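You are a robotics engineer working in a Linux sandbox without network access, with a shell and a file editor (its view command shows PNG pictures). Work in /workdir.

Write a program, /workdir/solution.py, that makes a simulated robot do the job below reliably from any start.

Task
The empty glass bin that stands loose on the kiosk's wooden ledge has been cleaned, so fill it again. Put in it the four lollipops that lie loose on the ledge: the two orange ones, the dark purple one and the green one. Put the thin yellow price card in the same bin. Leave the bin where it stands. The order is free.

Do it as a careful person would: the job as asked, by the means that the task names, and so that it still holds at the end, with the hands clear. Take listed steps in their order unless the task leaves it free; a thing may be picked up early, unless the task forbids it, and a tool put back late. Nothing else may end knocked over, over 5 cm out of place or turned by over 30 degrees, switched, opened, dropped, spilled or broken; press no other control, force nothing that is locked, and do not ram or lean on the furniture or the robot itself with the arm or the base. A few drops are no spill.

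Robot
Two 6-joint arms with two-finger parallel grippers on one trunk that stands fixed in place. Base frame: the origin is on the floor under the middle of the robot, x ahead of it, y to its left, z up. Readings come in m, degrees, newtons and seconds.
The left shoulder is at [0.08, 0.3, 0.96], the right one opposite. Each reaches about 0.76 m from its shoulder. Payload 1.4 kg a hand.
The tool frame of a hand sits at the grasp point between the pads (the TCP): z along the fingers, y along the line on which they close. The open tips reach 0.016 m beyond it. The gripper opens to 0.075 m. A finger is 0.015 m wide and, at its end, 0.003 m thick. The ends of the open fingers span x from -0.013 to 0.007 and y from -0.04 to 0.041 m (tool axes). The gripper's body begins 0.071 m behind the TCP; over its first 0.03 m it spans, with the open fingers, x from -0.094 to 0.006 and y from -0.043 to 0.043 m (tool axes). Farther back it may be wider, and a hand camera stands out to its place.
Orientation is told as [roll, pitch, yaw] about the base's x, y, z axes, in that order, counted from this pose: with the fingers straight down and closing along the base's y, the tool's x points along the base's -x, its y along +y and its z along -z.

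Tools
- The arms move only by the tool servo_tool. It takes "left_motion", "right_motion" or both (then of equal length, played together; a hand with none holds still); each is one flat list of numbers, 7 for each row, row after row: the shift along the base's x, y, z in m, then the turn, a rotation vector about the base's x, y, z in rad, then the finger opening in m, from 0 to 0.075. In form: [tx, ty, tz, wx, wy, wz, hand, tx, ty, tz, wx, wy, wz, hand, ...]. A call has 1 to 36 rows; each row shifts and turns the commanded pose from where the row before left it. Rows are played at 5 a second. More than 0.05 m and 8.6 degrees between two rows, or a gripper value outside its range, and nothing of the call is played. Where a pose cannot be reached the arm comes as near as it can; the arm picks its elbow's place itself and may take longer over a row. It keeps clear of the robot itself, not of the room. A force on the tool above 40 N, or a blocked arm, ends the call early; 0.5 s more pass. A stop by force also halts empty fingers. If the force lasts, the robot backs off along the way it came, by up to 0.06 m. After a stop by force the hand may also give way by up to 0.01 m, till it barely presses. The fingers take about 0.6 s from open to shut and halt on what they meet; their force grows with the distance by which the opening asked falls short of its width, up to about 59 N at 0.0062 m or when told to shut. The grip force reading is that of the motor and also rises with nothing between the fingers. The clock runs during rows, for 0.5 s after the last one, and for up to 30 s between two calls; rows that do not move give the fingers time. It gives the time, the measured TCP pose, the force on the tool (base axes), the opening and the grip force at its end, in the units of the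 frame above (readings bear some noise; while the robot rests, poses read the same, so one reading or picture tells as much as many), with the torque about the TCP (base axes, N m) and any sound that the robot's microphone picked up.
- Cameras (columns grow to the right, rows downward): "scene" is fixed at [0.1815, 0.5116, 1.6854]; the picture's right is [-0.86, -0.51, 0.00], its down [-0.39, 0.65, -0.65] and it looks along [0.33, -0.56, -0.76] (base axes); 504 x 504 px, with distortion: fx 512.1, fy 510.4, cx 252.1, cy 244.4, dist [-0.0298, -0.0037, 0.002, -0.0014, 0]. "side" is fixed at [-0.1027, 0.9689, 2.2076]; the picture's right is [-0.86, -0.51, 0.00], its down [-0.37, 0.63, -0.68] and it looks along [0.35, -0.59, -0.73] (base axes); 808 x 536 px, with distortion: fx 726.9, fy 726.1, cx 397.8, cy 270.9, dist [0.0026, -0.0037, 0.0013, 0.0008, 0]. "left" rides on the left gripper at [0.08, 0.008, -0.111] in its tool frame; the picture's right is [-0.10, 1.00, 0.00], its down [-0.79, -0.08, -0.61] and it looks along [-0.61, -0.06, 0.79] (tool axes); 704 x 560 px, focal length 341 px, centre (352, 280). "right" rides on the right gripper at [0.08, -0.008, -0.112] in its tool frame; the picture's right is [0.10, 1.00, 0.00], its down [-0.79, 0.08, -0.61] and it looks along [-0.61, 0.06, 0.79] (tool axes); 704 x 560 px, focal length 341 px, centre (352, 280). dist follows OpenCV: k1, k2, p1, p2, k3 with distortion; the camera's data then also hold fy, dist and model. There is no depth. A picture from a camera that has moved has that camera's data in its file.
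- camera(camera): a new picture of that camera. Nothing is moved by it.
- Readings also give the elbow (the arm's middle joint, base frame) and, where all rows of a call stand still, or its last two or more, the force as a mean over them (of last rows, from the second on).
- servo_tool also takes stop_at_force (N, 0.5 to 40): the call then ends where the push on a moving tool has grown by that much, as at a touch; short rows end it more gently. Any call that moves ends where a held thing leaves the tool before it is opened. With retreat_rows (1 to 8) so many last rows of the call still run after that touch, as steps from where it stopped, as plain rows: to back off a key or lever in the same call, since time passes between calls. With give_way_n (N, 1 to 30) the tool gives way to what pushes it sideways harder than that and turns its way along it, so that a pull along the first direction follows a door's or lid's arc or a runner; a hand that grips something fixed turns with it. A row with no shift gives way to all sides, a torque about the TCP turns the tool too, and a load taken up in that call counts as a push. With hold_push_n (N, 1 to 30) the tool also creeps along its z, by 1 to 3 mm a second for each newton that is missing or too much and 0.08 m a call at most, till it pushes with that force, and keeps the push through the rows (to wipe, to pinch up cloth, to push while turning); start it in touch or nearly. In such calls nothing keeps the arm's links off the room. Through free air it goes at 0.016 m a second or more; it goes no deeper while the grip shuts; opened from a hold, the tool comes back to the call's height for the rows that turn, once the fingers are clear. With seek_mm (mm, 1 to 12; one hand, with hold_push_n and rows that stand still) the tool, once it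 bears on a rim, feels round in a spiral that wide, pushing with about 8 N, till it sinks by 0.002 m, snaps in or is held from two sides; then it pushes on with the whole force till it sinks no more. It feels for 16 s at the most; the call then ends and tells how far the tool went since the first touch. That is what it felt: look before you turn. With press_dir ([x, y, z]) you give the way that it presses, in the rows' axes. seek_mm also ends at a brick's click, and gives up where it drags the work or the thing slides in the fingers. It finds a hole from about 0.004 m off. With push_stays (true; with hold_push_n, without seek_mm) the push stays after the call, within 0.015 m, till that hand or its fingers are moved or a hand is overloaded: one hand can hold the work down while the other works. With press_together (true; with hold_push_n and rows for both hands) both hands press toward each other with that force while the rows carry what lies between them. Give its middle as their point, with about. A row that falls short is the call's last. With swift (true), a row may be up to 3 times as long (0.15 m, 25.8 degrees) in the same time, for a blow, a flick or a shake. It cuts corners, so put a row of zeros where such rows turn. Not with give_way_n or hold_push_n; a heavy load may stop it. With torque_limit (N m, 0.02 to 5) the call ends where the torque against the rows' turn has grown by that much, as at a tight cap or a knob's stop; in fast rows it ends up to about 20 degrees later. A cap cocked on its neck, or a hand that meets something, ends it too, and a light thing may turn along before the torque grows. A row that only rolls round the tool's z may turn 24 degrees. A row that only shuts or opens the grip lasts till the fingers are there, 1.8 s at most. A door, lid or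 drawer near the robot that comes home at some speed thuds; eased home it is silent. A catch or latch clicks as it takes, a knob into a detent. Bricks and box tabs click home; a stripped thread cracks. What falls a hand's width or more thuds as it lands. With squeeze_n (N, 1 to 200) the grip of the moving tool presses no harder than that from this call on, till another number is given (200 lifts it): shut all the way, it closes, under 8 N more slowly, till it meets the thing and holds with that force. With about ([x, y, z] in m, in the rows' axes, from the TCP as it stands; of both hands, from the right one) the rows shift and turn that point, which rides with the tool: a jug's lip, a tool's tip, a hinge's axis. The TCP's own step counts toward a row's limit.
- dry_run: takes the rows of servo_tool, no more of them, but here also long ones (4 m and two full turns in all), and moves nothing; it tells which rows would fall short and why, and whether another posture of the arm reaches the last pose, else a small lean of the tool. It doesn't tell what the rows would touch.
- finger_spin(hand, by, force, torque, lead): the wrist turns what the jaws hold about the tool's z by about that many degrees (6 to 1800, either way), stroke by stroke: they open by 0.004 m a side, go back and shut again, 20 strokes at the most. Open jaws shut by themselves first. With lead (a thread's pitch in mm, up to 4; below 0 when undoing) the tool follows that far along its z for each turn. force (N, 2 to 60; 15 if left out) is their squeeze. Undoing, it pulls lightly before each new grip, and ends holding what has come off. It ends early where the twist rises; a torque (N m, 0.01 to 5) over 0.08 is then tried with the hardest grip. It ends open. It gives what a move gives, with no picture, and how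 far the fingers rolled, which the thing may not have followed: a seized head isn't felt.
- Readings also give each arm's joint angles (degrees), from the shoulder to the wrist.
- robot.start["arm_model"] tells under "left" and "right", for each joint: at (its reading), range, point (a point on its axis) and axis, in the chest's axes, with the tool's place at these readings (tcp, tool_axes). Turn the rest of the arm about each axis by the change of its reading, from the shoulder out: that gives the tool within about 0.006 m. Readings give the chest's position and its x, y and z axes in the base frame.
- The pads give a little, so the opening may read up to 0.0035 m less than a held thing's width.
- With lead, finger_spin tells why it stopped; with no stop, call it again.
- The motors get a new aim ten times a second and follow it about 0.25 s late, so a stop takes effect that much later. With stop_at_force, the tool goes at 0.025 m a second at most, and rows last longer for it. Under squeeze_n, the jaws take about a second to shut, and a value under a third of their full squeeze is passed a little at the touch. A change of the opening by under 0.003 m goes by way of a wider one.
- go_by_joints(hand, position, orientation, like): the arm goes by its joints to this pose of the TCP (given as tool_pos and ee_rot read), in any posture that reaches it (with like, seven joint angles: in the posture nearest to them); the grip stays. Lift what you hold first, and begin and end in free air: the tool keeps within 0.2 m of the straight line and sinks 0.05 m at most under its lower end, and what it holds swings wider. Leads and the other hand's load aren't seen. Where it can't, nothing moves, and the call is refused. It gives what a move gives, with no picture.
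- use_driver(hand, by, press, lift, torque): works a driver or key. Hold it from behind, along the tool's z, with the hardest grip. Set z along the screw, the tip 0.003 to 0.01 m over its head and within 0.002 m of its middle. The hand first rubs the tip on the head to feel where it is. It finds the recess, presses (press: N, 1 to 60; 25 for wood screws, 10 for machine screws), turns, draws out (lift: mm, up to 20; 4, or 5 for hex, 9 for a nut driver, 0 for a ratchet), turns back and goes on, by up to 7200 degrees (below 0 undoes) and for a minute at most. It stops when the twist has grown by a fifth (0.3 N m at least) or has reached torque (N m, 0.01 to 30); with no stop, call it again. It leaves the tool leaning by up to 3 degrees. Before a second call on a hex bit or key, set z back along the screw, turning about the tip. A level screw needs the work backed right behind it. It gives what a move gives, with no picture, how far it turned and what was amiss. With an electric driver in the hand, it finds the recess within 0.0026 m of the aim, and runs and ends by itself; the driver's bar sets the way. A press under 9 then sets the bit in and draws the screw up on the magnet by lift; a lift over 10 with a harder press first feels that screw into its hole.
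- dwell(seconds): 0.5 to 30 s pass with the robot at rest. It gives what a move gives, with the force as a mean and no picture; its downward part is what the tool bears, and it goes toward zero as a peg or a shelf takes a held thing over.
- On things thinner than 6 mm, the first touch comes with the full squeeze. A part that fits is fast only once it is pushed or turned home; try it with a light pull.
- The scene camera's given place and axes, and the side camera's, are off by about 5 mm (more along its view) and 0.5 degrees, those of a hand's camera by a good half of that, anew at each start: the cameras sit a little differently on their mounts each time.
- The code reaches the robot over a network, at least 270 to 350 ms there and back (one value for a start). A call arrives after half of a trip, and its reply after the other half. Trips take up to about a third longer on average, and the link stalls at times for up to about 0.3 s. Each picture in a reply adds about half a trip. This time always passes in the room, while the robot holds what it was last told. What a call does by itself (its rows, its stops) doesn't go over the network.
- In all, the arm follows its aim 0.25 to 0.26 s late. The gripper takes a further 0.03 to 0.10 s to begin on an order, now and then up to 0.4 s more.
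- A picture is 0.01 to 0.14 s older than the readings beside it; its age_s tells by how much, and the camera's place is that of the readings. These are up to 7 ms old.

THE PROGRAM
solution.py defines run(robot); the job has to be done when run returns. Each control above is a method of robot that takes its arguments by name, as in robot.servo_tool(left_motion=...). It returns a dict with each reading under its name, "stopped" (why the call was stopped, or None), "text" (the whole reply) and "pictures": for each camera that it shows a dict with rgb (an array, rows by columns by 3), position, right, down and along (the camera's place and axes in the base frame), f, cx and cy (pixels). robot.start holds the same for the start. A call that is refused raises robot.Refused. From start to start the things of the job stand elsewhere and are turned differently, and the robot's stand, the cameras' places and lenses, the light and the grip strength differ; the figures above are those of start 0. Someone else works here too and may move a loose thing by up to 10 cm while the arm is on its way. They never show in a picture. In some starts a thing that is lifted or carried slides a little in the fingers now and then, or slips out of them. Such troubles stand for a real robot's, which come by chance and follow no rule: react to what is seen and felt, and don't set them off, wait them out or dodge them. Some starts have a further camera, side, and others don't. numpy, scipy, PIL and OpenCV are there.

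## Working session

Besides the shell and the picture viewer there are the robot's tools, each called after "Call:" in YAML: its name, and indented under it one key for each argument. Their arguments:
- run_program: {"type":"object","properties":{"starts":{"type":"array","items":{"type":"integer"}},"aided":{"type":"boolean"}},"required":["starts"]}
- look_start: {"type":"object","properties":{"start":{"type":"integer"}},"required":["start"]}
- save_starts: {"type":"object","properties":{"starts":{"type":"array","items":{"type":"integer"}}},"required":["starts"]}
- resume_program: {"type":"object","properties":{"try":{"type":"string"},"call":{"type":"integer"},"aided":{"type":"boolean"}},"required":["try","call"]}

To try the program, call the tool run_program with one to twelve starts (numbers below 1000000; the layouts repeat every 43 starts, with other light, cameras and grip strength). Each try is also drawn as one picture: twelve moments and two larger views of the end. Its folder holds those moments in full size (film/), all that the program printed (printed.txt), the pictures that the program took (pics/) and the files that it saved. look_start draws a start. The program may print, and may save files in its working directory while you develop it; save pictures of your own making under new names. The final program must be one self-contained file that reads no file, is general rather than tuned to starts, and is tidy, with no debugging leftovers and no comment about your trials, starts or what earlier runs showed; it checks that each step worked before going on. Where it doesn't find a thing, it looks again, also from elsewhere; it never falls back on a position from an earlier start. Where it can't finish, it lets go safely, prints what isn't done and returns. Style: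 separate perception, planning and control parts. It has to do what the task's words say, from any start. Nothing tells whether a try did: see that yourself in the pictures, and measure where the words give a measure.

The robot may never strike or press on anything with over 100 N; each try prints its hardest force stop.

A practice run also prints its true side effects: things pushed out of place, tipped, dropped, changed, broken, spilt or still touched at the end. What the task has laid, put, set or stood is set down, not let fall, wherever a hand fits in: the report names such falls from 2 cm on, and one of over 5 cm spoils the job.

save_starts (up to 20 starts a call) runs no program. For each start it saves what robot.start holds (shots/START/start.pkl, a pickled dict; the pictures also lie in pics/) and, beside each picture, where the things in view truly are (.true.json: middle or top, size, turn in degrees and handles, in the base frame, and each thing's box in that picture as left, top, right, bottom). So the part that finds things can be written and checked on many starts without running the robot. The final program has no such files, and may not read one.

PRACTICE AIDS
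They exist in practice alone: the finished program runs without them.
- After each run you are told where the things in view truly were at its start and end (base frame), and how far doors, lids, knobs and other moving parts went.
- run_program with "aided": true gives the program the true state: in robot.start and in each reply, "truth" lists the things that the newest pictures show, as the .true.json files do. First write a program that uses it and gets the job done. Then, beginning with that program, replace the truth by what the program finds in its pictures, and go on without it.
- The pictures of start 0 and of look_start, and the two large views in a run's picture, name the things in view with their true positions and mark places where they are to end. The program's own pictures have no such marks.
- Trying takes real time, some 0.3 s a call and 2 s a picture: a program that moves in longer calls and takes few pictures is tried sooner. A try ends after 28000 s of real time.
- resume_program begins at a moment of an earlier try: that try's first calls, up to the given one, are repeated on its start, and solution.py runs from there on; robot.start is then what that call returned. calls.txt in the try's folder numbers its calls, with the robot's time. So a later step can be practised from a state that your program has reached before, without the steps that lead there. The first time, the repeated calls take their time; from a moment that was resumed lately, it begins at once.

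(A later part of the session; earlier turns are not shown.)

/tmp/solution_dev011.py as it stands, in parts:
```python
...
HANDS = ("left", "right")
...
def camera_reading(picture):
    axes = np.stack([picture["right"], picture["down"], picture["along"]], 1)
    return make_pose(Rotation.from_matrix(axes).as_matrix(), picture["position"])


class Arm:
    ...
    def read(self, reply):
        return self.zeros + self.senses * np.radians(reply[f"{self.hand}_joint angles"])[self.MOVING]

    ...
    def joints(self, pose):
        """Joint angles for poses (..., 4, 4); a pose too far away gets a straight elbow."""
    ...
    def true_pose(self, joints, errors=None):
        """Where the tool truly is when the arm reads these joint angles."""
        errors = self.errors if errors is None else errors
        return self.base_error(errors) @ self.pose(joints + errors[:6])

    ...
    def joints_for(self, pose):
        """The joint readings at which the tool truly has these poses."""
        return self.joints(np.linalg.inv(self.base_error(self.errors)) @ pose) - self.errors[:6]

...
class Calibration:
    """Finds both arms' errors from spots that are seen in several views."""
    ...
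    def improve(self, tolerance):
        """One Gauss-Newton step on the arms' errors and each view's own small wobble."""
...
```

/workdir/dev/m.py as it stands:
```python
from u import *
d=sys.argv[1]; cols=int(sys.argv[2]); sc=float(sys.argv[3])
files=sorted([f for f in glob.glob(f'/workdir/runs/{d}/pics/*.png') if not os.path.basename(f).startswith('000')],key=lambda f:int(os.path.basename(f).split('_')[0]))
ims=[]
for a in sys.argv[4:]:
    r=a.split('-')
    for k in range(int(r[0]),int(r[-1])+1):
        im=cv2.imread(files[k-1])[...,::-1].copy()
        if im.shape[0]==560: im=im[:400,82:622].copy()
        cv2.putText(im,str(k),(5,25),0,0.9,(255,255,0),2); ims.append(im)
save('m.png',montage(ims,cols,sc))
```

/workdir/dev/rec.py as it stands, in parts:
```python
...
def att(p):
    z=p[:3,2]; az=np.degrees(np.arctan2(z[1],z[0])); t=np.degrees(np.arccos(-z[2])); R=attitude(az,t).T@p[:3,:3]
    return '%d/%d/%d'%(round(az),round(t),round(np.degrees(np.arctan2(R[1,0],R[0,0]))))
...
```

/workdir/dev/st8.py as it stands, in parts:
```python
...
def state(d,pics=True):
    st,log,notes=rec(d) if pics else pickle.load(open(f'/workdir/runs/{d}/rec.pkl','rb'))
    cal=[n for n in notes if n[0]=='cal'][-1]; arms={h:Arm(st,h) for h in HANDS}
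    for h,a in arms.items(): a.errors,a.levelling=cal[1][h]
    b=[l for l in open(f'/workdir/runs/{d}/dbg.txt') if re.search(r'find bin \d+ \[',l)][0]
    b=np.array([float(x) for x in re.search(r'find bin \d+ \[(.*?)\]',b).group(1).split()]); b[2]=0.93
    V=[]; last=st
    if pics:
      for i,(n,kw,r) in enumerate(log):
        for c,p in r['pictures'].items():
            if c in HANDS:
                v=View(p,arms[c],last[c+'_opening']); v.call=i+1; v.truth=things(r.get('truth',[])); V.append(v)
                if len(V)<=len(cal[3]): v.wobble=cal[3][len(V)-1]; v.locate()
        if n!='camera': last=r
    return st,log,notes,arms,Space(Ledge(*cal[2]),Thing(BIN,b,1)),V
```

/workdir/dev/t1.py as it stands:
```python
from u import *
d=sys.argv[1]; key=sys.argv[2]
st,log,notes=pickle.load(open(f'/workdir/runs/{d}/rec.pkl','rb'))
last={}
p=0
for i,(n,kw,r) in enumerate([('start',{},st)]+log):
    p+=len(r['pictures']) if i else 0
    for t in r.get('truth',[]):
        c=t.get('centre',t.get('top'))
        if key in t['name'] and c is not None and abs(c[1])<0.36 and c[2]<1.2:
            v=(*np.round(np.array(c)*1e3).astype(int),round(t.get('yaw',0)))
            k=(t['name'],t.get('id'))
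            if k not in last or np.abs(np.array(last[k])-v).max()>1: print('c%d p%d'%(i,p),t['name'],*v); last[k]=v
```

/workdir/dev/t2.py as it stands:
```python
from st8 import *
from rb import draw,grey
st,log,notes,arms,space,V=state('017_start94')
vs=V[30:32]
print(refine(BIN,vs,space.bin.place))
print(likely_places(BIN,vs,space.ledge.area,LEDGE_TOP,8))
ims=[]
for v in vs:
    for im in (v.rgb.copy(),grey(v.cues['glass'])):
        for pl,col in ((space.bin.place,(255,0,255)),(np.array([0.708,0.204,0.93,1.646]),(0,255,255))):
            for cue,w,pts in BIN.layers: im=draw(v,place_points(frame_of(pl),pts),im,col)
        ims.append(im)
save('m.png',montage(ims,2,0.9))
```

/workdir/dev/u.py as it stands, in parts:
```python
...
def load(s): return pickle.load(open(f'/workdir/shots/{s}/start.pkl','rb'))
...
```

View /workdir/v/m.png

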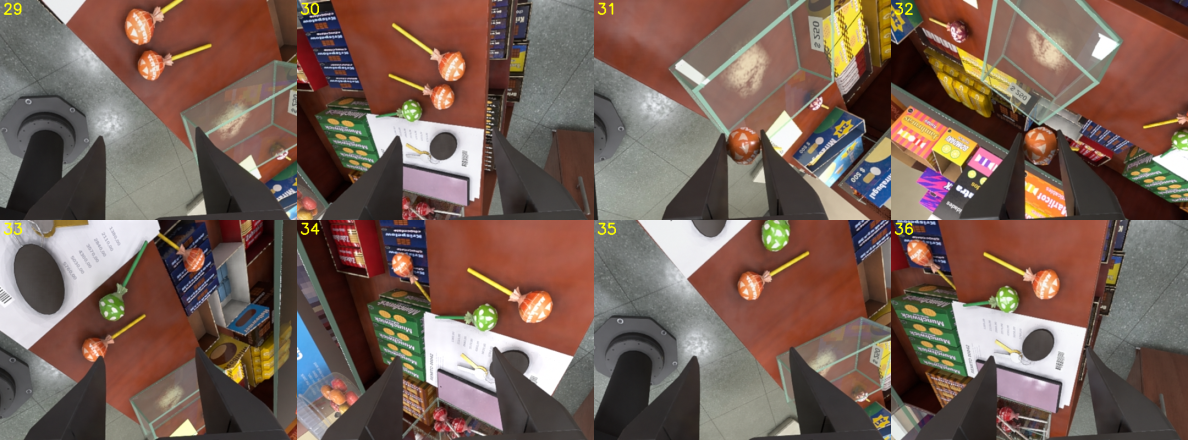

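```bash
cd /workdir/dev; sed -i 's/^src()$/src(); globals().update({k:v for k,v in vars(sys.modules["__main__"]).items() if not k.startswith("__")})/' st8.py; OMP_NUM_THREADS=1 python t2.py
```

```text
Thing(shape=Shape(name='bin', height=0.0, half_turns=1, least_certainty=0.38, layers=[('glass', 0.6, array([[-0.077, -0.052,  0.064],
       [-0.077, -0.04 ,  0.064],
       [-0.077, -0.029,  0.064],
       [-0.077, -0.017,  0.064],
       [-0.077, -0.006,  0.064],
       [-0.077,  0.006,  0.064],
       [-0.077,  0.017,  0.064],
       [-0.077,  0.029,  0.064],
       [-0.077,  0.04 ,  0.064],
       [-0.077,  0.052,  0.064],
       [ 0.077, -0.052,  0.064],
       [ 0.077, -0.04 ,  0.064],
       [ 0.077, -0.029,  0.064],
       [ 0.077, -0.017,  0.064],
       [ 0.077, -0.006,  0.064],
       [ 0.077,  0.006,  0.064],
       [ 0.077,  0.017,  0.064],
       [ 0.077,  0.029,  0.064],
       [ 0.077,  0.04 ,  0.064],
       [ 0.077,  0.052,  0.064],
       [-0.07 , -0.057,  0.064],
       [-0.054, -0.057,  0.064],
       [-0.039, -0.057,  0.064],
       [-0.023, -0.057,  0.064],
       [-0.008, -0.057,  0.064],
       [ 0.008, -0.057,  0.064],
       [ 0.023, -0.057,  0.064],
       [ 0.039, -0.057,  0.064],
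       [ 0.054, -0.057,  0.064],
       [ 0.07 , -0.057,  0.064],
       [-0.07 ,  0.057,  0.064],
       [-0.054,  0.057,  0.064],
       [-0.039,  0.057,  0.064],
       [-0.023,  0.057,  0.064],
       [-0.008,  0.057,  0.064],
       [ 0.008,  0.057,  0.064],
       [ 0.023,  0.057,  0.064],
       [ 0.039,  0.057,  0.064],
       [ 0.054,  0.057,  0.064],
       [ 0.07 ,  0.057,  0.064]])), ('glass', 0.2, array([[-0.077, -0.057,  0.01 ],
       [-0.077, -0.057,  0.021],
       [-0.077, -0.057,  0.033],
       [-0.077, -0.057,  0.044],
       [-0.077, -0.057,  0.055],
       [-0.077,  0.057,  0.01 ],
       [-0.077,  0.057,  0.021],
       [-0.077,  0.057,  0.033],
       [-0.077,  0.057,  0.044],
       [-0.077,  0.057,  0.055],
       [ 0.077, -0.057,  0.01 ],
       [ 0.077, -0.057,  0.021],
       [ 0.077, -0.057,  0.033],
       [ 0.077, -0.057,  0.044],
       [ 0.077, -0.057,  0.055],
       [ 0.077,  0.057,  0.01 ],
       [ 0.077,  0.057,  0.021],
       [ 0.077,  0.057,  0.033],
       [ 0.077,  0.057,  0.044],
       [ 0.077,  0.057,  0.055]])), ('glass', 0.2, array([[-0.077, -0.052,  0.002],
       [-0.077, -0.04 ,  0.002],
       [-0.077, -0.029,  0.002],
       [-0.077, -0.017,  0.002],
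       [-0.077, -0.006,  0.002],
       [-0.077,  0.006,  0.002],
       [-0.077,  0.017,  0.002],
       [-0.077,  0.029,  0.002],
       [-0.077,  0.04 ,  0.002],
       [-0.077,  0.052,  0.002],
       [ 0.077, -0.052,  0.002],
       [ 0.077, -0.04 ,  0.002],
       [ 0.077, -0.029,  0.002],
       [ 0.077, -0.017,  0.002],
       [ 0.077, -0.006,  0.002],
       [ 0.077,  0.006,  0.002],
       [ 0.077,  0.017,  0.002],
       [ 0.077,  0.029,  0.002],
       [ 0.077,  0.04 ,  0.002],
       [ 0.077,  0.052,  0.002],
       [-0.07 , -0.057,  0.002],
       [-0.054, -0.057,  0.002],
       [-0.039, -0.057,  0.002],
       [-0.023, -0.057,  0.002],
       [-0.008, -0.057,  0.002],
       [ 0.008, -0.057,  0.002],
       [ 0.023, -0.057,  0.002],
       [ 0.039, -0.057,  0.002],
       [ 0.054, -0.057,  0.002],
       [ 0.07 , -0.057,  0.002],
       [-0.07 ,  0.057,  0.002],
       [-0.054,  0.057,  0.002],
       [-0.039,  0.057,  0.002],
       [-0.023,  0.057,  0.002],
       [-0.008,  0.057,  0.002],
       [ 0.008,  0.057,  0.002],
       [ 0.023,  0.057,  0.002],
       [ 0.039,  0.057,  0.002],
       [ 0.054,  0.057,  0.002],
       [ 0.07 ,  0.057,  0.002]]))]), place=array([0.627, 0.001, 0.93 , 2.824]), certainty=0.37070564852887156)
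[[0.696 0.184 0.93  1.484]
 [0.705 0.202 0.93  1.571]
 [0.726 0.217 0.93  0.349]
 [0.684 0.121 0.93  1.222]
 [0.726 0.238 0.93  0.349]
 [0.63  0.235 0.93  2.967]
 [0.699 0.295 0.93  1.658]
 [0.633 0.247 0.93  0.087]]
```

View /workdir/v/m.png

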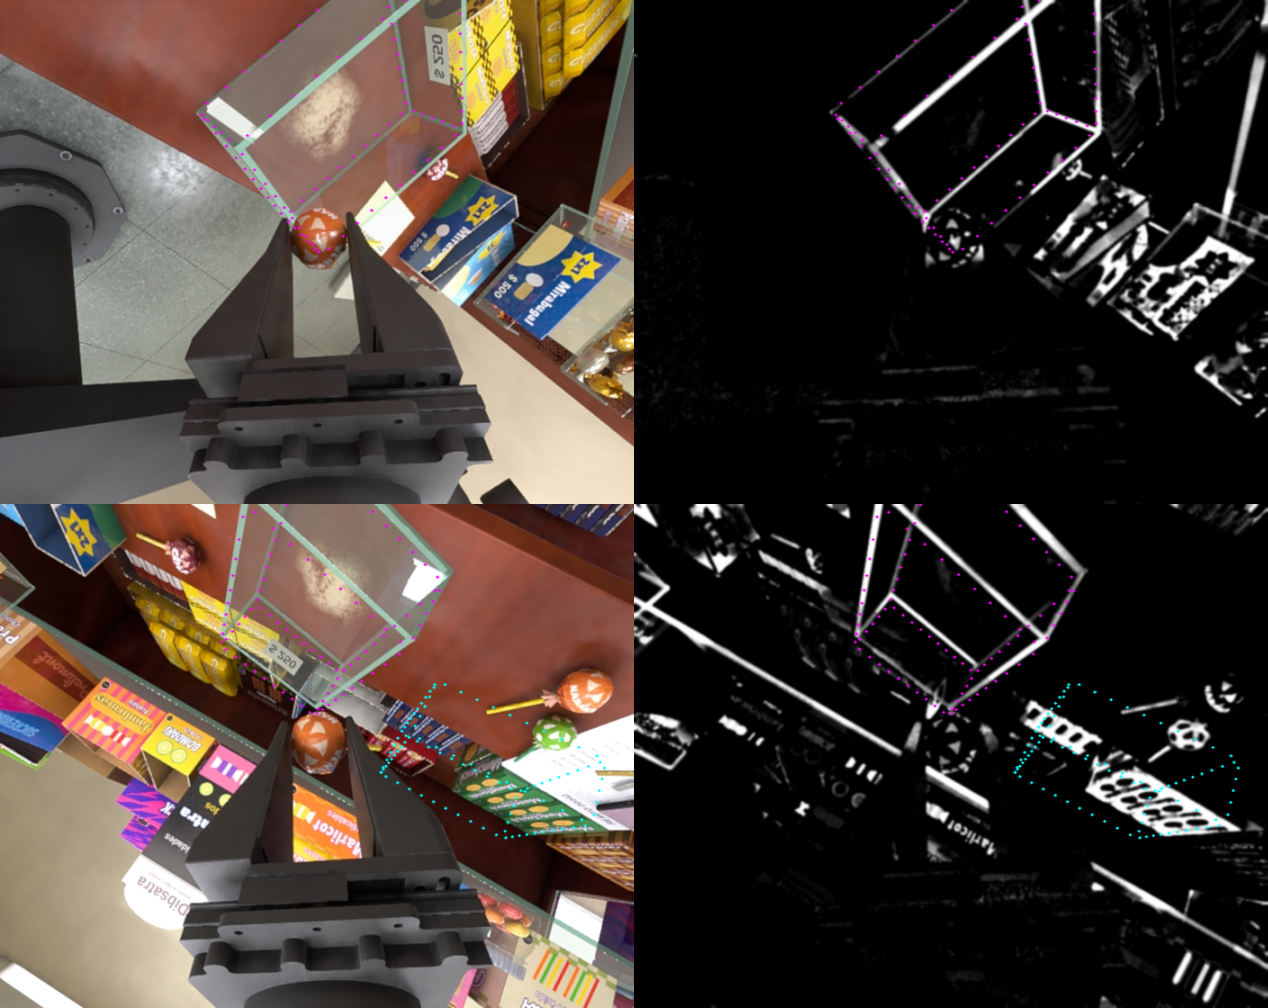

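```bash
cd /workdir; cat runs/017_start98/dbg.txt | cut -c1-230 | grep -v rub | head -120; cd dev; python t1.py 017_start98 lollipop | grep -i green | head -30
```

```text
[c36 p16] calib 0.67
[c36 p16] find bin 16 [ 0.624  0.063  0.927 -0.006] 0.60; next 0.00
[c36 p16] Ledge(front=np.float64(0.5572500000000001), right_end=np.float64(-0.2100000000000001))
[c36 p16] refine bin 16 [0.623 0.064 0.93  0.   ] d [-1.1  0.4  0.   0.4] 0.62
[c61 p28] find bin 12 [ 0.624  0.064  0.93  -0.006] 0.51; next 0.00
[c61 p28] contents [] 0 False
[c61 p28] find lollipop 12 [0.595 0.213 0.945 5.766] 0.84; [0.61  0.251 0.945 5.99 ] 0.84; [ 0.667 -0.052  0.945  2.805] 0.80; [0.74  0.186 0.945 1.677] 0.70; next 0.00
[c61 p28] find card 12 [ 0.621 -0.147  0.931  0.187] 0.96; next 0.57
[c61 p28] PLAN left [0.595 0.213 0.945 5.766] -50/39/14 3.0 o0.050 -9/43/-7 3.0 [0.592 0.217 0.952] [0.601 0.056 0.962]
[c61 p28] PLAN right [0.595 0.213 0.945 5.766] 23/75/11 13.3 o0.050 18/59/7 10.5 [0.59  0.212 0.947] [0.605 0.082 0.982]
[c66 p30] find lollipop 2 [0.593 0.214 0.945 5.76 ] 0.87; [0.608 0.249 0.945 6.034] 0.86; next 0.37
[c66 p30] PLAN left [0.593 0.214 0.945 5.76 ] -54/41/13 3.1 o0.052 -5/45/-1 3.2 [0.591 0.218 0.952] [0.608 0.061 0.96 ]
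[c69 p30] entered [-1.4 -0.  -0.8] [-0.1  0.2 -0. ] F [-0.3, 1.1, 0.9] lows [6, -1]
[c70 p30] grip left 0.0292 27.2
[c75 p32] find bin 2 [0.647 0.041 0.93  1.577] 0.42; next 0.00
[c75 p32] PUT -13/45/-12 14.9 [0.621 0.065 0.978]
[c81 p32] entered [-1.7  0.5 -1.9] [-0.1  0.4 -0.1] F [-11.9, 4.3, -4.7] lows [4, 5, -2, -3, -2]
[c82 p32] release left 0.036
[c84 p32] PRINT Setback: the hand fell short of where it was sent.
[c84 p32] PLAN left [0.61  0.251 0.945 5.99 ] 13/68/-8 1.4 o0.050 -23/50/-15 8.3 [0.605 0.249 0.947] [0.636 0.046 0.975]
[c84 p32] PLAN right [0.61  0.251 0.945 5.99 ] 35/75/15 128.7 o0.049 16/57/9 14.8 [0.606 0.248 0.948] [0.622 0.048 0.989]
[c88 p34] find lollipop 2 [0.625 0.248 0.945 5.909] 0.44; next 0.28
[c88 p34] PLAN left [0.625 0.248 0.945 5.909] 10/64/-10 1.9 o0.048 -21/48/-15 7.5 [0.62  0.247 0.948] [0.635 0.047 0.972]
[c92 p34] entered [0.1 0.8 0.6] [-0.1 -0.3  0.1] F [-2.6, 0.1, -0.3] lows [5, 2, 1]
[c93 p34] grip left 0.0261 28.0
[c96 p35] tight route 6.9 47 87 -57/36/80 -9/34/-90
[c98 p36] find bin 2 [0.626 0.061 0.93  0.   ] 0.54; [ 0.65  -0.074  0.93   1.565] 0.47; next 0.00
[c98 p36] PUT 4/56/1 6.5 [0.617 0.065 0.967]
  STOPPED 99 stopped in row 7 (left hand): the held thing left the tool; the commanded pose is now the measured one
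[c99 p36] PRINT Setback: what the hand held has slipped out.
[c99 p36] PLAN left [ 0.667 -0.052  0.945  2.805] 4/75/6 4.9 o0.040 -12/57/-8 5.1 [ 0.661 -0.053  0.945] [0.646 0.049 0.952]
[c99 p36] PLAN right [ 0.667 -0.052  0.945  2.805] 12/62/8 1.7 o0.044 30/64/-21 9.5 [ 0.662 -0.053  0.947] [0.656 0.058 0.979]
[c103 p38] find lollipop 2 [ 0.639 -0.123  0.945  5.697] 0.79; [ 0.667 -0.054  0.945  2.78 ] 0.79; [0.644 0.032 0.945 0.848] 0.76; [ 0.756 -0.018  0.945  0.069] 0.45; next 0.00
[c103 p38] PLAN left [ 0.667 -0.054  0.945  2.78 ] 4/75/5 4.7 o0.042 -16/58/-29 6.5 [ 0.662 -0.054  0.945] [0.65  0.043 0.962]
[c108 p38] entered [-0.6  1.2 -0.3] [ 0.2  0.4 -0. ] F [0.3, 0.4, 0.6] lows [-1, 3, -2, 0]
[c109 p38] grip left 0.0278 28.1
[c114 p40] find bin 2 [ 0.627  0.062  0.93  -0.006] 0.60; [ 0.649 -0.074  0.93   1.565] 0.55; next 0.00
[c114 p40] PUT -3/60/-2 4.7 [0.654 0.059 0.952]
[c120 p40] entered [ 8.  -3.  13.8] [-1.8 -2.9 -0.3] F [-5.1, 1.5, 0.2] lows [-5, 4, 14, 13]
[c121 p40] release left 0.0361
[c126 p42] find bin 2 [0.626 0.065 0.93  0.013] 0.60; [0.623 0.181 0.93  0.006] 0.40; [0.744 0.209 0.93  1.359] 0.39; next 0.00
[c126 p42] contents ['0.69', '0.60'] 2 False
[c126 p42] PLAN left [0.74  0.186 0.945 1.677] -16/57/23 26.2 o0.038 -73/65/-4 14.3 [0.735 0.188 0.952] [0.606 0.04  0.991]
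[c126 p42] PLAN right [0.74  0.186 0.945 1.677] 45/75/-18 351.7 o0.052 -2/66/-10 15.6 [0.736 0.183 0.95 ] [0.597 0.045 0.99 ]
[c130 p44] find lollipop 2 next 0.26
[c130 p44] PRINT Setback: a lollipop isn't where it was.
[c155 p56] find bin 12 [0.624 0.065 0.93  0.   ] 0.50; next 0.00
[c155 p56] contents ['0.51', '0.46'] 2 False
[c155 p56] find lollipop 12 [ 0.639 -0.124  0.945  5.679] 0.82; [0.74  0.19  0.945 1.708] 0.54; next 0.41
[c155 p56] find card 12 [ 0.624 -0.157  0.931  0.1  ] 0.79; next 0.52
[c155 p56] PLAN left [ 0.639 -0.124  0.945  5.679] -22/70/7 1.6 o0.051 -7/53/-5 8.7 [ 0.634 -0.122  0.946] [0.605 0.059 0.975]
[c155 p56] PLAN right [ 0.639 -0.124  0.945  5.679] -19/61/-7 1.4 o0.048 26/55/16 9.7 [ 0.634 -0.122  0.947] [0.597 0.085 0.973]
[c160 p58] find lollipop 2 [ 0.643 -0.123  0.945  5.641] 0.65; [ 0.74  -0.177  0.945  1.415] 0.46; next 0.30
[c160 p58] PLAN left [ 0.643 -0.123  0.945  5.641] -29/70/2 1.3 o0.052 -9/54/-5 9.0 [ 0.639 -0.12   0.945] [0.601 0.058 0.975]
[c164 p58] entered [ 0.9 -1.5 -0.2] [-0.5 -0.7  0. ] F [-6.1, 4.8, -1.2] lows [-1, 4, 0]
[c165 p58] grip left 0.0272 27.1
[c170 p60] find bin 2 [0.625 0.062 0.93  0.006] 0.69; [ 0.648 -0.075  0.93   1.571] 0.51; next 0.00
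[c170 p60] PUT -7/54/-4 9.0 [0.607 0.056 0.973]
[c177 p60] entered [3.2 0.5 3.3] [-0.3 -0.8  0.3] F [-3.6, 1.9, 0.1] lows [6, 7, 4, 3, 3, 3]
[c178 p60] release left 0.0354
[c183 p62] find bin 2 [0.625 0.063 0.93  0.   ] 0.60; [0.641 0.18  0.93  0.013] 0.41; [0.748 0.206 0.93  0.467] 0.38; next 0.00
[c183 p62] contents ['0.75', '0.65', '0.60'] 3 False
[c183 p62] PLAN left [0.74  0.19  0.945 1.708] -17/57/24 26.2 o0.038 -13/52/-30 14.4 [0.736 0.192 0.952] [0.629 0.052 0.994]
[c183 p62] PLAN right [0.74  0.19  0.945 1.708] 52/75/-14 353.2 o0.045 39/52/-28 17.7 [0.737 0.186 0.947] [0.619 0.032 0.992]
[c187 p64] find lollipop 2 [0.741 0.187 0.945 1.677] 0.85; next 0.33
[c187 p64] PLAN left [0.741 0.187 0.945 1.677] -14/58/23 30.3 o0.038 -68/62/7 13.7 [0.736 0.189 0.952] [0.609 0.042 0.988]
[c193 p64] entered [ 7.1 -0.3 14.2] [-0.4 -2.9 -0. ] F [-8.2, 2.1, -0.9] lows [4, 0, -1, 12]
[c194 p64] grip left 0.0001 0.0
[c195 p64] release left 0.0377
[c195 p64] PRINT Setback: the fingers missed a lollipop's head.
[c221 p76] find bin 12 [0.624 0.064 0.93  0.   ] 0.60; next 0.00
[c221 p76] contents ['0.70', '0.54', '0.47'] 3 False
[c221 p76] find lollipop 12 [0.765 0.194 0.945 2.276] 0.49; [0.644 0.032 0.945 0.829] 0.47; next 0.41
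[c221 p76] find card 12 [ 0.625 -0.154  0.931  0.1  ] 0.97; next 0.56
[c221 p76] PLAN left [0.765 0.194 0.945 2.276] -16/63/40 85.1 o0.038 -18/58/2 10.0 [0.761 0.195 0.956] [0.648 0.056 0.981]
[c221 p76] PLAN right [0.765 0.194 0.945 2.276] 28/75/22 488.3 o0.038 36/63/-9 13.5 [0.76  0.191 0.949] [0.635 0.055 0.99 ]
[c226 p78] find lollipop 2 next 0.31
[c226 p78] PRINT Setback: a lollipop isn't where it was.
[c226 p78] DRAG left [ 0.625 -0.154  0.931  0.1  ] -40/54/0 115.2 o0.000 -40/54/0 0.1 [ 0.576 -0.129  0.945] [ 0.563 -0.111  0.945]
[c226 p78] DRAG right [ 0.625 -0.154  0.931  0.1  ] 5/36/0 3.7 o0.000 5/36/0 0.2 [ 0.624 -0.141  0.947] [ 0.572 -0.128  0.947]
[c231 p80] find card 2 [ 0.624 -0.153  0.931  0.1  ] 0.96; next 0.00
[c231 p80] DRAG right [ 0.624 -0.153  0.931  0.1  ] 7/36/0 3.4 o0.000 7/36/0 0.2 [ 0.623 -0.138  0.947] [ 0.571 -0.133  0.947]
[c237 p80] entered [ 0.9 -1.3 -0.6] [-0.3 -0.1 -0.2] F [12.1, 5.3, 3.5] lows [-5, 2, 4, 0, -1]
[c238 p81] refine card 1 [ 0.625 -0.156  0.933  0.1  ] d [ 0.7 -3.8  1.9  0. ] 0.99
[c250 p81] ease_off [35.  1. -0.  2. -9. -1.] [ 572.2 -133.8  973.8] 7/36/0
[c255 p83] find card 2 [ 0.579 -0.148  0.931  0.134] 0.94; next 0.00
[c255 p83] DRAG right [ 0.579 -0.148  0.931  0.134] 5/29/0 0.8 o0.000 5/29/0 0.2 [ 0.587 -0.142  0.948] [ 0.58  -0.141  0.948]
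[c259 p83] entered [ 0.   0.5 -0.8] [-0.1 -0.1  0.2] F [2.6, 0.7, 1.9] lows [6, 3, -1]
[c260 p84] refine card 1 [ 0.58  -0.15   0.932  0.109] d [ 1.1 -1.1  1.1 -1.4] 0.99
[c269 p84] ease_off [30.  5. -0.  3. -8. -0.] [ 581.3 -142.4  957.1] 5/29/0
[c274 p86] find card 2 [ 0.575 -0.15   0.931  0.106] 0.90; next 0.06
[c274 p86] CARD right [ 0.575 -0.15   0.931  0.106] -31/90/90 0.2 o0.030 35/49/60 2.6 [ 0.534 -0.133  0.933] [0.584 0.043 1.012]
[c278 p86] entered [ 0.3 -0.5 -1.3] [-0.1 -0.1 -0.1] F [-0.3, 0.6, 2.5] lows [1, 2, -1]
[c279 p86] grip right 0.0006 57.1
[c281 p87] refine card 1 [ 0.588 -0.155  0.931  0.144] d [12.7 -4.5  0.   2.1] -0.01
[c286 p89] find bin 2 [0.623 0.063 0.93  0.013] 0.61; [0.659 0.179 0.93  0.025] 0.44; next 0.00
[c286 p89] PUT 36/49/60 2.6 [0.606 0.064 0.978]
[c289 p89] entered [ 0.5 -0.5  0.1] [-0.1 -0.  -0.3] F [-8.8, -5.5, -3.3] lows [-2, 0]
[c290 p89] release right 0.0221
[c295 p91] find bin 2 [0.623 0.064 0.93  0.   ] 0.62; [ 0.678  0.18   0.93  -0.013] 0.42; next 0.00
[c295 p91] contents ['0.45', '0.43'] 3 True
[c321 p103] find bin 12 [ 0.624  0.064  0.93  -0.006] 0.50; next 0.24
[c321 p103] contents [] 3 True
[c321 p103] find lollipop 12 [0.766 0.194 0.945 2.32 ] 0.51; next 0.32
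[c321 p103] find card 12 next 0.58
[c321 p103] PLAN left [0.766 0.194 0.945 2.32 ] -21/62/45 91.5 o0.038 -39/57/7 8.4 [0.762 0.197 0.957] [0.648 0.05  0.985]
[c321 p103] PLAN right [0.766 0.194 0.945 2.32 ] 26/75/24 492.4 o0.039 24/65/-8 11.8 [0.762 0.192 0.95 ] [0.636 0.063 0.988]
[c326 p105] find lollipop 2 [0.774 0.196 0.945 2.425] 0.63; next 0.31
[c326 p105] PLAN left [0.774 0.196 0.945 2.425] -21/72/18 128.9 o0.049 0/53/-30 7.8 [0.769 0.198 0.95 ] [0.661 0.059 0.967]
[c329 p105] PRINT Setback: the hand fell short of where it was sent.
[c330 p105] PRINT Setback: the hand fell short of where it was sent.
[c356 p117] find bin 12 [0.624 0.064 0.93  0.   ] 0.57; next 0.00
[c356 p117] contents [] 3 True
[c356 p117] find lollipop 12 [0.766 0.198 0.945 2.37 ] 0.52; next 0.37
[c356 p117] find card 12 next 0.57
[c356 p117] PLAN left [0.766 0.198 0.945 2.37 ] -22/62/45 90.2 o0.038 -2/60/15 7.4 [0.762 0.201 0.956] [0.655 0.073 0.983]
[c356 p117] PLAN right [0.766 0.198 0.945 2.37 ] 27/75/24 496.7 o0.039 21/64/-13 13.2 [0.761 0.196 0.95 ] [0.635 0.057 0.992]
[c361 p119] find lollipop 2 next 0.31
[c361 p119] PRINT Setback: a lollipop isn't where it was.
[c386 p131] find bin 12 [ 0.624  0.064  0.93  -0.006] 0.51; next 0.00
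```

```bash
cd /workdir/dev; cat > ba1.py <<'E'
from st8 import *
d=sys.argv[1]; N=int(sys.argv[2]) if len(sys.argv)>2 else 64
st,log,notes,arms,space,V=state(d)
V=V[:N]
# joint history per view
hist={h:[] for h in HANDS}; H=[]
for n,kw,r in [('s',{},st)]+log:
    if n!='camera':
        for h in HANDS: hist[h].append(arms[h].read(r))
    else:
        for c in r['pictures']: H.append(np.array(hist[c][-12:]))
Calibration.WOBBLE=np.array([0.003]*3+[np.radians(0.6)]*3)
t=time.time()
C=Calibration(arms,V)
print('pairs',len(C.pairs),time.time()-t)
for tol in np.repeat([0.02,0.012,0.006,0.003,0.002,0.0015],3): m=C.improve(tol)
print('agree',np.mean(np.abs(m)<0.004),time.time()-t)
cnt=np.zeros(len(V))
for i,j,a,b in C.pairs: cnt[i]+=len(a); cnt[j]+=len(a)
out=[]
for v,h,c in zip(V,H,cnt):
    out.append(dict(hand=v.arm.hand,joints=v.joints,pose=v.pose,tool=v.tool,wobble=v.wobble,hist=h,count=c,call=v.call,opening=v.opening))
pickle.dump((out,{h:(a.errors,a.levelling) for h,a in arms.items()},C.pairs,C.fingertips),open(f'/tmp/ba_{d}.pkl','wb'))
E
export OMP_NUM_THREADS=1; (python ba1.py 017_start98 72 & python ba1.py 017_start94 72; wait)
cat > ba2.py <<'E'
from st8 import *
d=sys.argv[1]
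st,log,notes,arms,space,V=state(d,False)
out,cal,_,_=pickle.load(open(f'/tmp/ba_{d}.pkl','rb'))
for h,a in arms.items(): a.errors,a.levelling=cal[h]; print(h,np.degrees(a.errors[:6]),a.errors[6:9]*1e3,a.errors[12:15]*1e3)
for hand in HANDS:
  for k,o in enumerate(out):
    if o['hand']!=hand: continue
    a=arms[hand]; dq=np.degrees(a.joints_for(o['tool'])-o['joints'])
    ch=np.degrees(np.diff(o['hist'],axis=0)); last=[ch[np.nonzero(np.abs(ch[:,j])>0.3)[0][-1],j] if (np.abs(ch[:,j])>0.3).any() else 0 for j in range(6)]
    print(k+1,hand[0],'%5d'%o['count'],att(o['tool']).ljust(11),' '.join('%5.2f'%x for x in dq),'|',' '.join('%4d'%x for x in np.round(last)))
E
python ba2.py 017_start98
```

```text
pairs 1848 60.22363567352295
agree 0.6198065540638082 85.83720874786377
pairs 1921 63.549036502838135
agree 0.6753329399377509 90.45918035507202
left [ 0.031  0.66  -0.991 -2.184  0.697  2.604] [-4.36  -0.59  -0.432] [ 2.33  -2.155 -4.292]
right [-0.347  0.204 -0.317 -1.031 -0.86  -1.108] [4.36  0.59  0.432] [-3.547 -1.038 -1.904]
1 l   948 -11/23/2     0.14  0.26 -0.82  0.05 -0.04  0.01 |  -31   16  -29    1   -1   -5
2 l  1920 -1/37/1      0.13  0.51 -1.27  0.42 -0.11  0.07 |   -7   10  -14   -8  -10  -14
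3 l  1631 -12/36/65    0.15  0.37 -0.78  0.03 -0.04  0.08 |   -9    2    3   -5    1   66
4 l  1380 -29/36/3     0.07  0.54 -1.13  0.35 -0.38  0.10 |   -7    2   -7    4    6  -54
5 l  1847 -25/41/-66  -0.17  0.29 -0.83  0.39 -0.31  0.16 |   14    1    3   -9    5  -63
6 l  1844 -35/55/13   -0.14  0.10 -0.47  0.12 -0.23  0.11 |    3  -16   28  -26   11   87
7 l  1392 3/63/0       0.16 -0.06 -0.04 -0.36 -0.06  0.36 |  -20  -32   40   -9  -50  -45
8 l   924 -6/89/-83   -0.07 -0.32 -0.13  0.06  0.01  0.24 |   17  -33   51  -51   20  -61
17 l  1888 -19/27/89    0.17 -0.15 -0.04 -0.30  0.05  0.00 |  -23   36  -43   -7    5   96
18 l  2359 -26/28/90    0.13 -0.14  0.02 -0.34  0.07 -0.01 |   -8    2   -4    0    5   -1
19 l  2648 -34/29/90    0.19 -0.24  0.37 -0.54 -0.04  0.05 |   -8    3   -5    0    0    0
20 l  2770 -4/31/-90   -0.14  0.02 -0.14 -0.02 -0.03  0.04 |    8    3   -3   -2  -11 -199
21 l  2380 6/28/-90    -0.11  0.04 -0.28  0.04 -0.01  0.01 |    8   -2    1    4    0   -1
22 l  1874 12/27/-91   -0.12  0.09 -0.46  0.15 -0.01 -0.11 |    9   -3    6   -3    2    3
29 l  2281 -28/23/90    0.13  0.04 -0.36 -0.21 -0.02 -0.08 |  -32   28  -33   -9    5  100
30 l  1968 4/25/-90    -0.11  0.20 -0.79  0.28  0.02  0.02 |   12    4   -6   -1   -7 -197
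31 l  2884 -54/33/77    0.19 -0.38  0.75 -0.74 -0.07 -0.01 |  -17   -3    1    1  -12   51
32 l  1529 -37/39/-53  -0.10 -0.64  4.51 -0.38 -0.25  0.26 |    7   -1    1  -12   -2 -140
33 l  1805 -26/18/87   -0.13 -0.36  3.30 -0.47  0.05 -0.00 |   17  -16   31  -11   -2   13
34 l  2278 12/25/-91   -0.08  0.09 -0.57  0.21  0.16  0.02 |   11    2   -5   -1  -10 -203
35 l  2728 -57/37/80    0.13 -1.79  3.60 -2.26 -0.11 -0.09 |   -4   19  -63   78   42  137
36 l  3057 -8/33/-89    0.17  0.45 -0.98  0.61  0.04  0.18 |   -7   -1   16  -20  -30 -216
37 l  2535 -44/41/90   -0.12 -0.11  0.33 -0.49 -0.13  0.11 |   -8    2   -4    3   21  170
38 l  1687 -12/43/-90   0.23  0.44 -0.88  0.42  0.00  0.28 |    2    1   -4   -2  -20 -202
39 l  3070 -54/33/80   -0.12 -0.49  0.97 -0.84 -0.14 -0.02 |   24  -10  -12   61   62  122
40 l  2801 -18/33/-90   0.22 -0.52  0.96 -0.52 -0.10  0.17 |    4    2   -2   -5  -16 -198
41 l  2945 -42/31/89   -0.15 -0.33  0.66 -0.69 -0.12  0.00 |    3   -3  -14   46   29  119
42 l  3234 -6/34/-89   -0.17  0.42 -1.01  0.47  0.02  0.44 |    5   -4   11  -11  -17 -205
43 l  2056 -27/36/89   -0.14 -2.56  8.21 -2.88 -0.05 -0.02 |    8    7  -14    1   16  202
44 l  2614 4/44/-88    -0.09  0.05 -0.35  0.18  0.14  0.13 |    4   -8   25  -21  -16 -197
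45 l  1592 -11/29/88   -0.08 -5.32  9.84 -5.87  0.20 -0.06 |    3   14  -38   41   10  191
46 l  1959 -22/27/89    0.10  4.46 -8.97  9.11 -0.45 -0.25 |   -7   -9   18  -13    2    5
47 l  2329 -31/31/89    0.17 -0.17  0.24 -0.46 -0.01  0.02 |   -7   -1    4   -2    1    1
48 l  2602 -1/34/-90   -0.09  0.34 -0.84  0.37  0.05  0.13 |    7    0    4   -8  -12 -199
49 l  2127 10/32/-90   -0.12  0.41 -0.96  0.40  0.07  0.02 |    7    0   -4    6   -2   -3
50 l  1165 19/32/-90   -0.13  0.10 -0.44  0.16  0.11 -0.04 |    8   -1   -4    1   -1   -1
57 l  1932 -48/42/90    0.20 -0.61  1.54 -1.22  0.07  0.18 |  -56   44  -52  -26    6   94
58 l  1547 -24/44/-90  -0.09  0.19 -0.40  0.30 -0.09  0.27 |    5   -1    4   -6  -13 -195
59 l  2261 -60/42/59   -0.14 -0.12  0.09 -0.48 -0.15 -0.12 |   29  -10  -14   64   40  103
60 l  1780 -31/37/-87   0.21  0.74 -1.57  0.77 -0.16  0.18 |    0   -1    5  -10  -18 -172
61 l  2896 -41/31/90   -0.14 -0.06  0.13 -0.43 -0.11  0.00 |    4    1  -14   36   26  121
62 l  3118 -6/33/-90    0.21  0.58 -1.26  0.60  0.03  0.14 |    5    0   -1   -2  -16 -205
63 l  1766 -26/38/89   -0.12 -0.32  0.45 -0.50 -0.05 -0.04 |    8    3   -2   -5   16  202
64 l  2424 10/41/-87   -0.07 -0.04 -0.14  0.06  0.14  0.12 |    2    1    1   -3  -22 -203
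65 l  1791 -21/24/89   -0.07  0.32 -0.83  0.04  0.13  0.02 |    2   -9   -6   50    2   77
66 l  2474 -28/25/89    0.16 -0.12 -0.06 -0.36  0.09  0.02 |   -9    1    0   -2   -1   -3
67 l  2714 -37/28/90    0.14 -0.13  0.16 -0.46 -0.09 -0.01 |   -7    4   -6   -2    1    3
68 l  3100 -5/29/-90   -0.09  0.03 -0.25  0.03 -0.00  0.09 |    8    5   -8    1  -11 -201
69 l  2324 4/26/-90    -0.11  0.22 -0.69  0.27 -0.10 -0.05 |    9   -5   10   -2    1 -201
70 l  2256 14/24/-89   -0.18 -0.04 -0.24 -0.00  0.05 -0.09 |    9   -2    1    3   -1   -1
9 r   748 11/21/1      0.00 -0.30  0.39 -0.27 -0.03  0.08 |   31   16  -28    1    2    6
10 r  1003 2/35/1      -0.06 -0.20  0.27 -0.09 -0.09  0.05 |    6    9  -14   -8    9   13
11 r  1377 12/34/-64   -0.21 -0.25  0.36 -0.17 -0.11 -0.07 |    9    3    2   -4   -1  -65
12 r   958 30/35/-1    -0.15 -0.12  0.14 -0.04 -0.01 -0.12 |    7    1   -6    2   -6   53
13 r  1833 26/39/69     0.29  0.00 -0.12  0.10  0.11  0.02 |  -14    1    3   -9   -6   63
14 r   899 35/53/-12    0.25 -0.24  0.34 -0.01  0.26  0.05 |   -3  -15   27  -25  -11  -88
15 r  1200 -3/61/1     -0.03 -0.13  0.07  0.02 -0.10 -0.01 |   20  -32   40   -9   50   46
16 r   648 5/87/84      0.42  0.09 -0.34  0.10  0.26 -0.12 |  -16  -34   52  -51  -19   61
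23 r  1583 -14/30/79   -0.02  0.13 -0.15 -0.02 -0.15 -0.00 |   32   40  -51   -7   15  107
24 r  1958 5/32/90     -0.05  0.23 -0.31  0.32  0.01  0.03 |    5    2  -51   -6   -7   -2
25 r  1571 12/36/90    -0.03  0.20 -0.38  0.22 -0.09 -0.04 |    9    1  -51   -6    2    1
26 r  1016 44/34/-90   -0.18  0.07 -0.08  0.03  0.16 -0.11 |    4   -1   -1    4  -17 -204
27 r  1145 41/29/-90    0.09 -0.06  0.24 -0.20  0.19 -0.05 |   -7   -1    3    4    0   -3
28 r  1206 19/28/-90    0.12 -0.26  0.64 -0.42 -0.09 -0.10 |   -2    0   -2    3   10   17
51 r  1511 -2/34/91    -0.05  0.13 -0.21  0.04 -0.04 -0.08 |   31   43  -52  -16    8  106
52 r  1815 6/36/89     -0.04  0.21 -0.32  0.15 -0.09 -0.01 |    8    1  -52   -4    1   -1
53 r  1852 18/41/90    -0.02  0.50 -0.91  0.53  0.07 -0.01 |    6    1    3   -9   -3   -5
54 r   962 44/39/-90   -0.15 -0.05  0.24 -0.14  0.21 -0.02 |    4    2   -5    7  -14 -196
55 r  1287 40/35/-90    0.13 -0.02  0.18 -0.17  0.15 -0.03 |   -6   -4    5    3   -1   -3
56 r  1240 24/32/-90    0.08 -0.23  0.48 -0.30 -0.09 -0.12 |   -3    1   -4    5    7   11
71 r  1502 -21/31/69   -0.05  0.10 -0.17 -0.01 -0.18 -0.05 |   32   35  -44  -10   17  102
72 r  1792 2/27/90     -0.05  0.04 -0.08 -0.05 -0.00 -0.04 |    3    5   -6    1  -11    3
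```

```bash
cd /workdir/dev; cat > t3.py <<'E'
from st8 import *
d=sys.argv[1]; a,b=int(sys.argv[2]),int(sys.argv[3]); h=sys.argv[4]
st,log,notes,arms,space,V=state(d,False)
mv={n[1]:n for n in notes if n[0]=='move'}
for i in range(a,b+1):
    n,kw,r=log[i-1]
    if n=='camera':
        p=r['pictures'][h] if h in r['pictures'] else None
        if p: print(i,'camera age',p.get('age_s'),np.degrees(arms[h].joints(camera_reading(p)@np.linalg.inv(arms[h].mount))).round(1))
        continue
    q=arms[h].read(r); P=arms[h].true_pose(q)
    print(i,n,'t%.1f'%r['time_s'],len(kw.get(h+'_motion',[]))//7,np.degrees(q).round(1),(P[:3,3]*1e3).round(0),att(P),'F',r[h+'_contact_force'],'o',r[h+'_opening'],r['stopped'] or '', 'goal %s %s'%((mv[i][3][:3,3]*1e3).round(0),att(mv[i][3])) if i in mv else '', r['text'].split('\n')[0][:150] if len(sys.argv)>5 else '')
E
python t3.py 017_start98 69 99 left; python m.py 017_start98 4 0.55 29-36
```

```text
69 servo_tool t194.9 3 [-3.1 42.4 44.4 54.6 30.1 53.2] [590. 218. 951.] -55/41/12 F [-0.3, 1.1, 0.9] o 0.0519  goal [591. 218. 952.] -54/41/13 
70 servo_tool t198.0 6 [-3.2 42.6 44.6 54.3 30.1 53.1] [590. 217. 948.] -55/40/12 F [-6.3, 0.1, 0.3] o 0.0292   
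71 servo_tool t200.3 7 [-1.  44.3 22.7 75.1 30.4 55.4] [ 577.  237. 1029.] -53/40/13 F [4.3, -1.0, 2.7] o 0.0292  goal [ 578.  236. 1025.] -54/41/13 
72 servo_tool t203.2 10 [-17.7  41.8  23.7  76.2  18.6 106. ] [ 575.  117. 1051.] -54/33/77 F [3.1, -0.2, -0.5] o 0.0292  goal [ 578.  115. 1054.] -53/34/78 
73 camera age 0.112 [-17.7  42.1  23.   76.6  18.6 106. ]
74 servo_tool t209.8 22 [-10.3  40.7  25.2  63.9  16.1 -34.3] [ 571.  134. 1065.] -35/42/-50 F [-9.6, 1.9, -8.1] o 0.0279  goal [ 570.  135. 1072.] -35/44/-50 
75 camera age 0.14 [-10.3  40.9  25.2  64.3  16.1 -34.3]
76 servo_tool t214.3 5 [-23.7  43.1  30.   51.1  -7.7 -22.3] [ 591.   70. 1026.] -13/46/-12 F [4.7, -1.3, 0.3] o 0.0279  goal [ 591.   72. 1025.] -13/45/-12 
77 servo_tool t216.0 4 [-23.3  49.1  27.   48.6  -7.9 -21.8] [612.  67. 992.] -13/45/-11 F [-10.6, 3.8, -2.8] o 0.0279  goal [613.  67. 988.] -13/45/-12 
78 servo_tool t217.3 2 [-23.1  49.5  27.6  47.6  -7.4 -21.9] [615.  67. 987.] -13/45/-12 F [1.6, -1.7, 3.4] o 0.0279  goal [617.  66. 981.] -13/45/-12 
79 servo_tool t218.6 1 [-23.4  50.3  27.5  47.7  -7.8 -21.9] [614.  65. 979.] -13/44/-11 F [5.6, -3.4, 1.9] o 0.0279  goal [617.  66. 981.] -13/45/-12 
80 servo_tool t219.7 1 [-23.2  50.1  28.1  47.2  -7.7 -22.1] [615.  67. 978.] -13/44/-11 F [-0.7, -0.5, -0.9] o 0.0279  goal [617.  66. 981.] -13/45/-12 
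81 servo_tool t220.9 1 [-23.1  49.7  28.7  46.7  -7.3 -22. ] [615.  67. 979.] -13/45/-12 F [-11.9, 4.3, -4.7] o 0.0279  goal [617.  66. 981.] -13/45/-12 
82 servo_tool t223.2 5 [-23.1  49.7  28.5  45.9  -7.3 -22.1] [618.  65. 983.] -13/46/-12 F [-4.1, 1.0, -2.9] o 0.036   
83 servo_tool t225.1 5 [-23.4  44.8  28.5  51.8  -8.1 -21.8] [ 595.   74. 1018.] -12/45/-11 F [1.7, 0.6, -2.3] o 0.036  goal [ 591.   72. 1025.] -13/45/-12 
84 servo_tool t230.0 20 [-27.6  47.1  10.8  86.6   6.5  86.2] [ 534.   74. 1051.] -43/26/75 F [-2.9, 1.3, -3.3] o 0.0749   
85 servo_tool t236.4 7 [-10.2  31.3  41.7  75.6   4.4  99.6] [ 545.  240. 1036.] -23/21/90 F [1.0, -1.2, -0.8] o 0.0749  goal [ 547.  241. 1050.] -24/23/90 
86 camera age 0.115 [-10.2  31.5  42.   75.8   4.4  99.6]
87 servo_tool t244.2 32 [   0.7   33.6   36.8   74.7   -5.1 -103.1] [ 566.  276. 1048.] 12/25/-90 F [-7.5, -0.9, -5.4] o 0.0749  goal [ 563.  276. 1050.] 12/25/-90 
88 camera age 0.109 [   0.7   33.9   36.3   75.1   -5.2 -103.2]
89 servo_tool t251.5 14 [ -9.   22.4  74.2  11.4 -17.5 -22. ] [ 613.  246. 1026.] 10/63/-10 F [5.3, -0.6, 0.2] o 0.0487  goal [ 614.  246. 1025.] 10/64/-10 
90 servo_tool t253.6 6 [ -8.9  26.5  83.5  -3.  -17.6 -22. ] [620. 247. 965.] 10/64/-10 F [0.9, -0.8, 2.6] o 0.0487  goal [619. 247. 960.] 10/64/-10 
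91 servo_tool t255.1 3 [ -8.9  27.8  85.2  -6.2 -17.4 -21.8] [621. 247. 950.] 10/64/-10 F [4.3, -0.7, 2.0] o 0.0487  goal [620. 247. 948.] 10/64/-10 
92 servo_tool t256.2 1 [ -8.8  27.9  85.2  -6.1 -17.4 -21.8] [621. 248. 949.] 10/64/-10 F [-2.6, 0.1, -0.3] o 0.0487  goal [620. 247. 948.] 10/64/-10 
93 servo_tool t259.3 6 [ -8.9  27.9  84.8  -5.7 -17.3 -21.7] [621. 246. 950.] 10/64/-10 F [-2.0, 0.4, 0.3] o 0.0261   
94 servo_tool t261.6 7 [ -9.   22.7  75.7   9.5 -17.7 -21.9] [ 614.  247. 1018.] 10/63/-10 F [0.0, 0.7, -2.5] o 0.0261  goal [ 614.  246. 1025.] 10/64/-10 
95 servo_tool t267.3 22 [-12.8  41.4  12.4  87.6  24.1 114.9] [ 563.  148. 1104.] -57/36/80 F [5.5, -1.5, 2.6] o 0.026  goal [ 562.  148. 1106.] -56/37/81 
96 camera age 0.114 [-12.9  41.9  11.6  88.2  24.2 114.8]
97 servo_tool t276.3 34 [ -19.6   40.9   28.3   67.2   -6.3 -101.4] [ 580.   84. 1048.] -9/33/-89 F [-4.0, 1.7, -3.5] o 0.0254  goal [ 580.   81. 1057.] -9/34/-90 
98 camera age 0.119 [ -19.7   40.9   28.3   67.2   -6.5 -101.6]
99 servo_tool t280.6 13 [-22.9  40.2  32.   56.9 -13.3 -73.8] [ 586.   70. 1042.] -3/42/-56 F [-2.6, 2.3, -1.9] o 0.0059 stopped in row 7 (left hand): the held thing left the tool; the commanded pose is now the measured one  
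```

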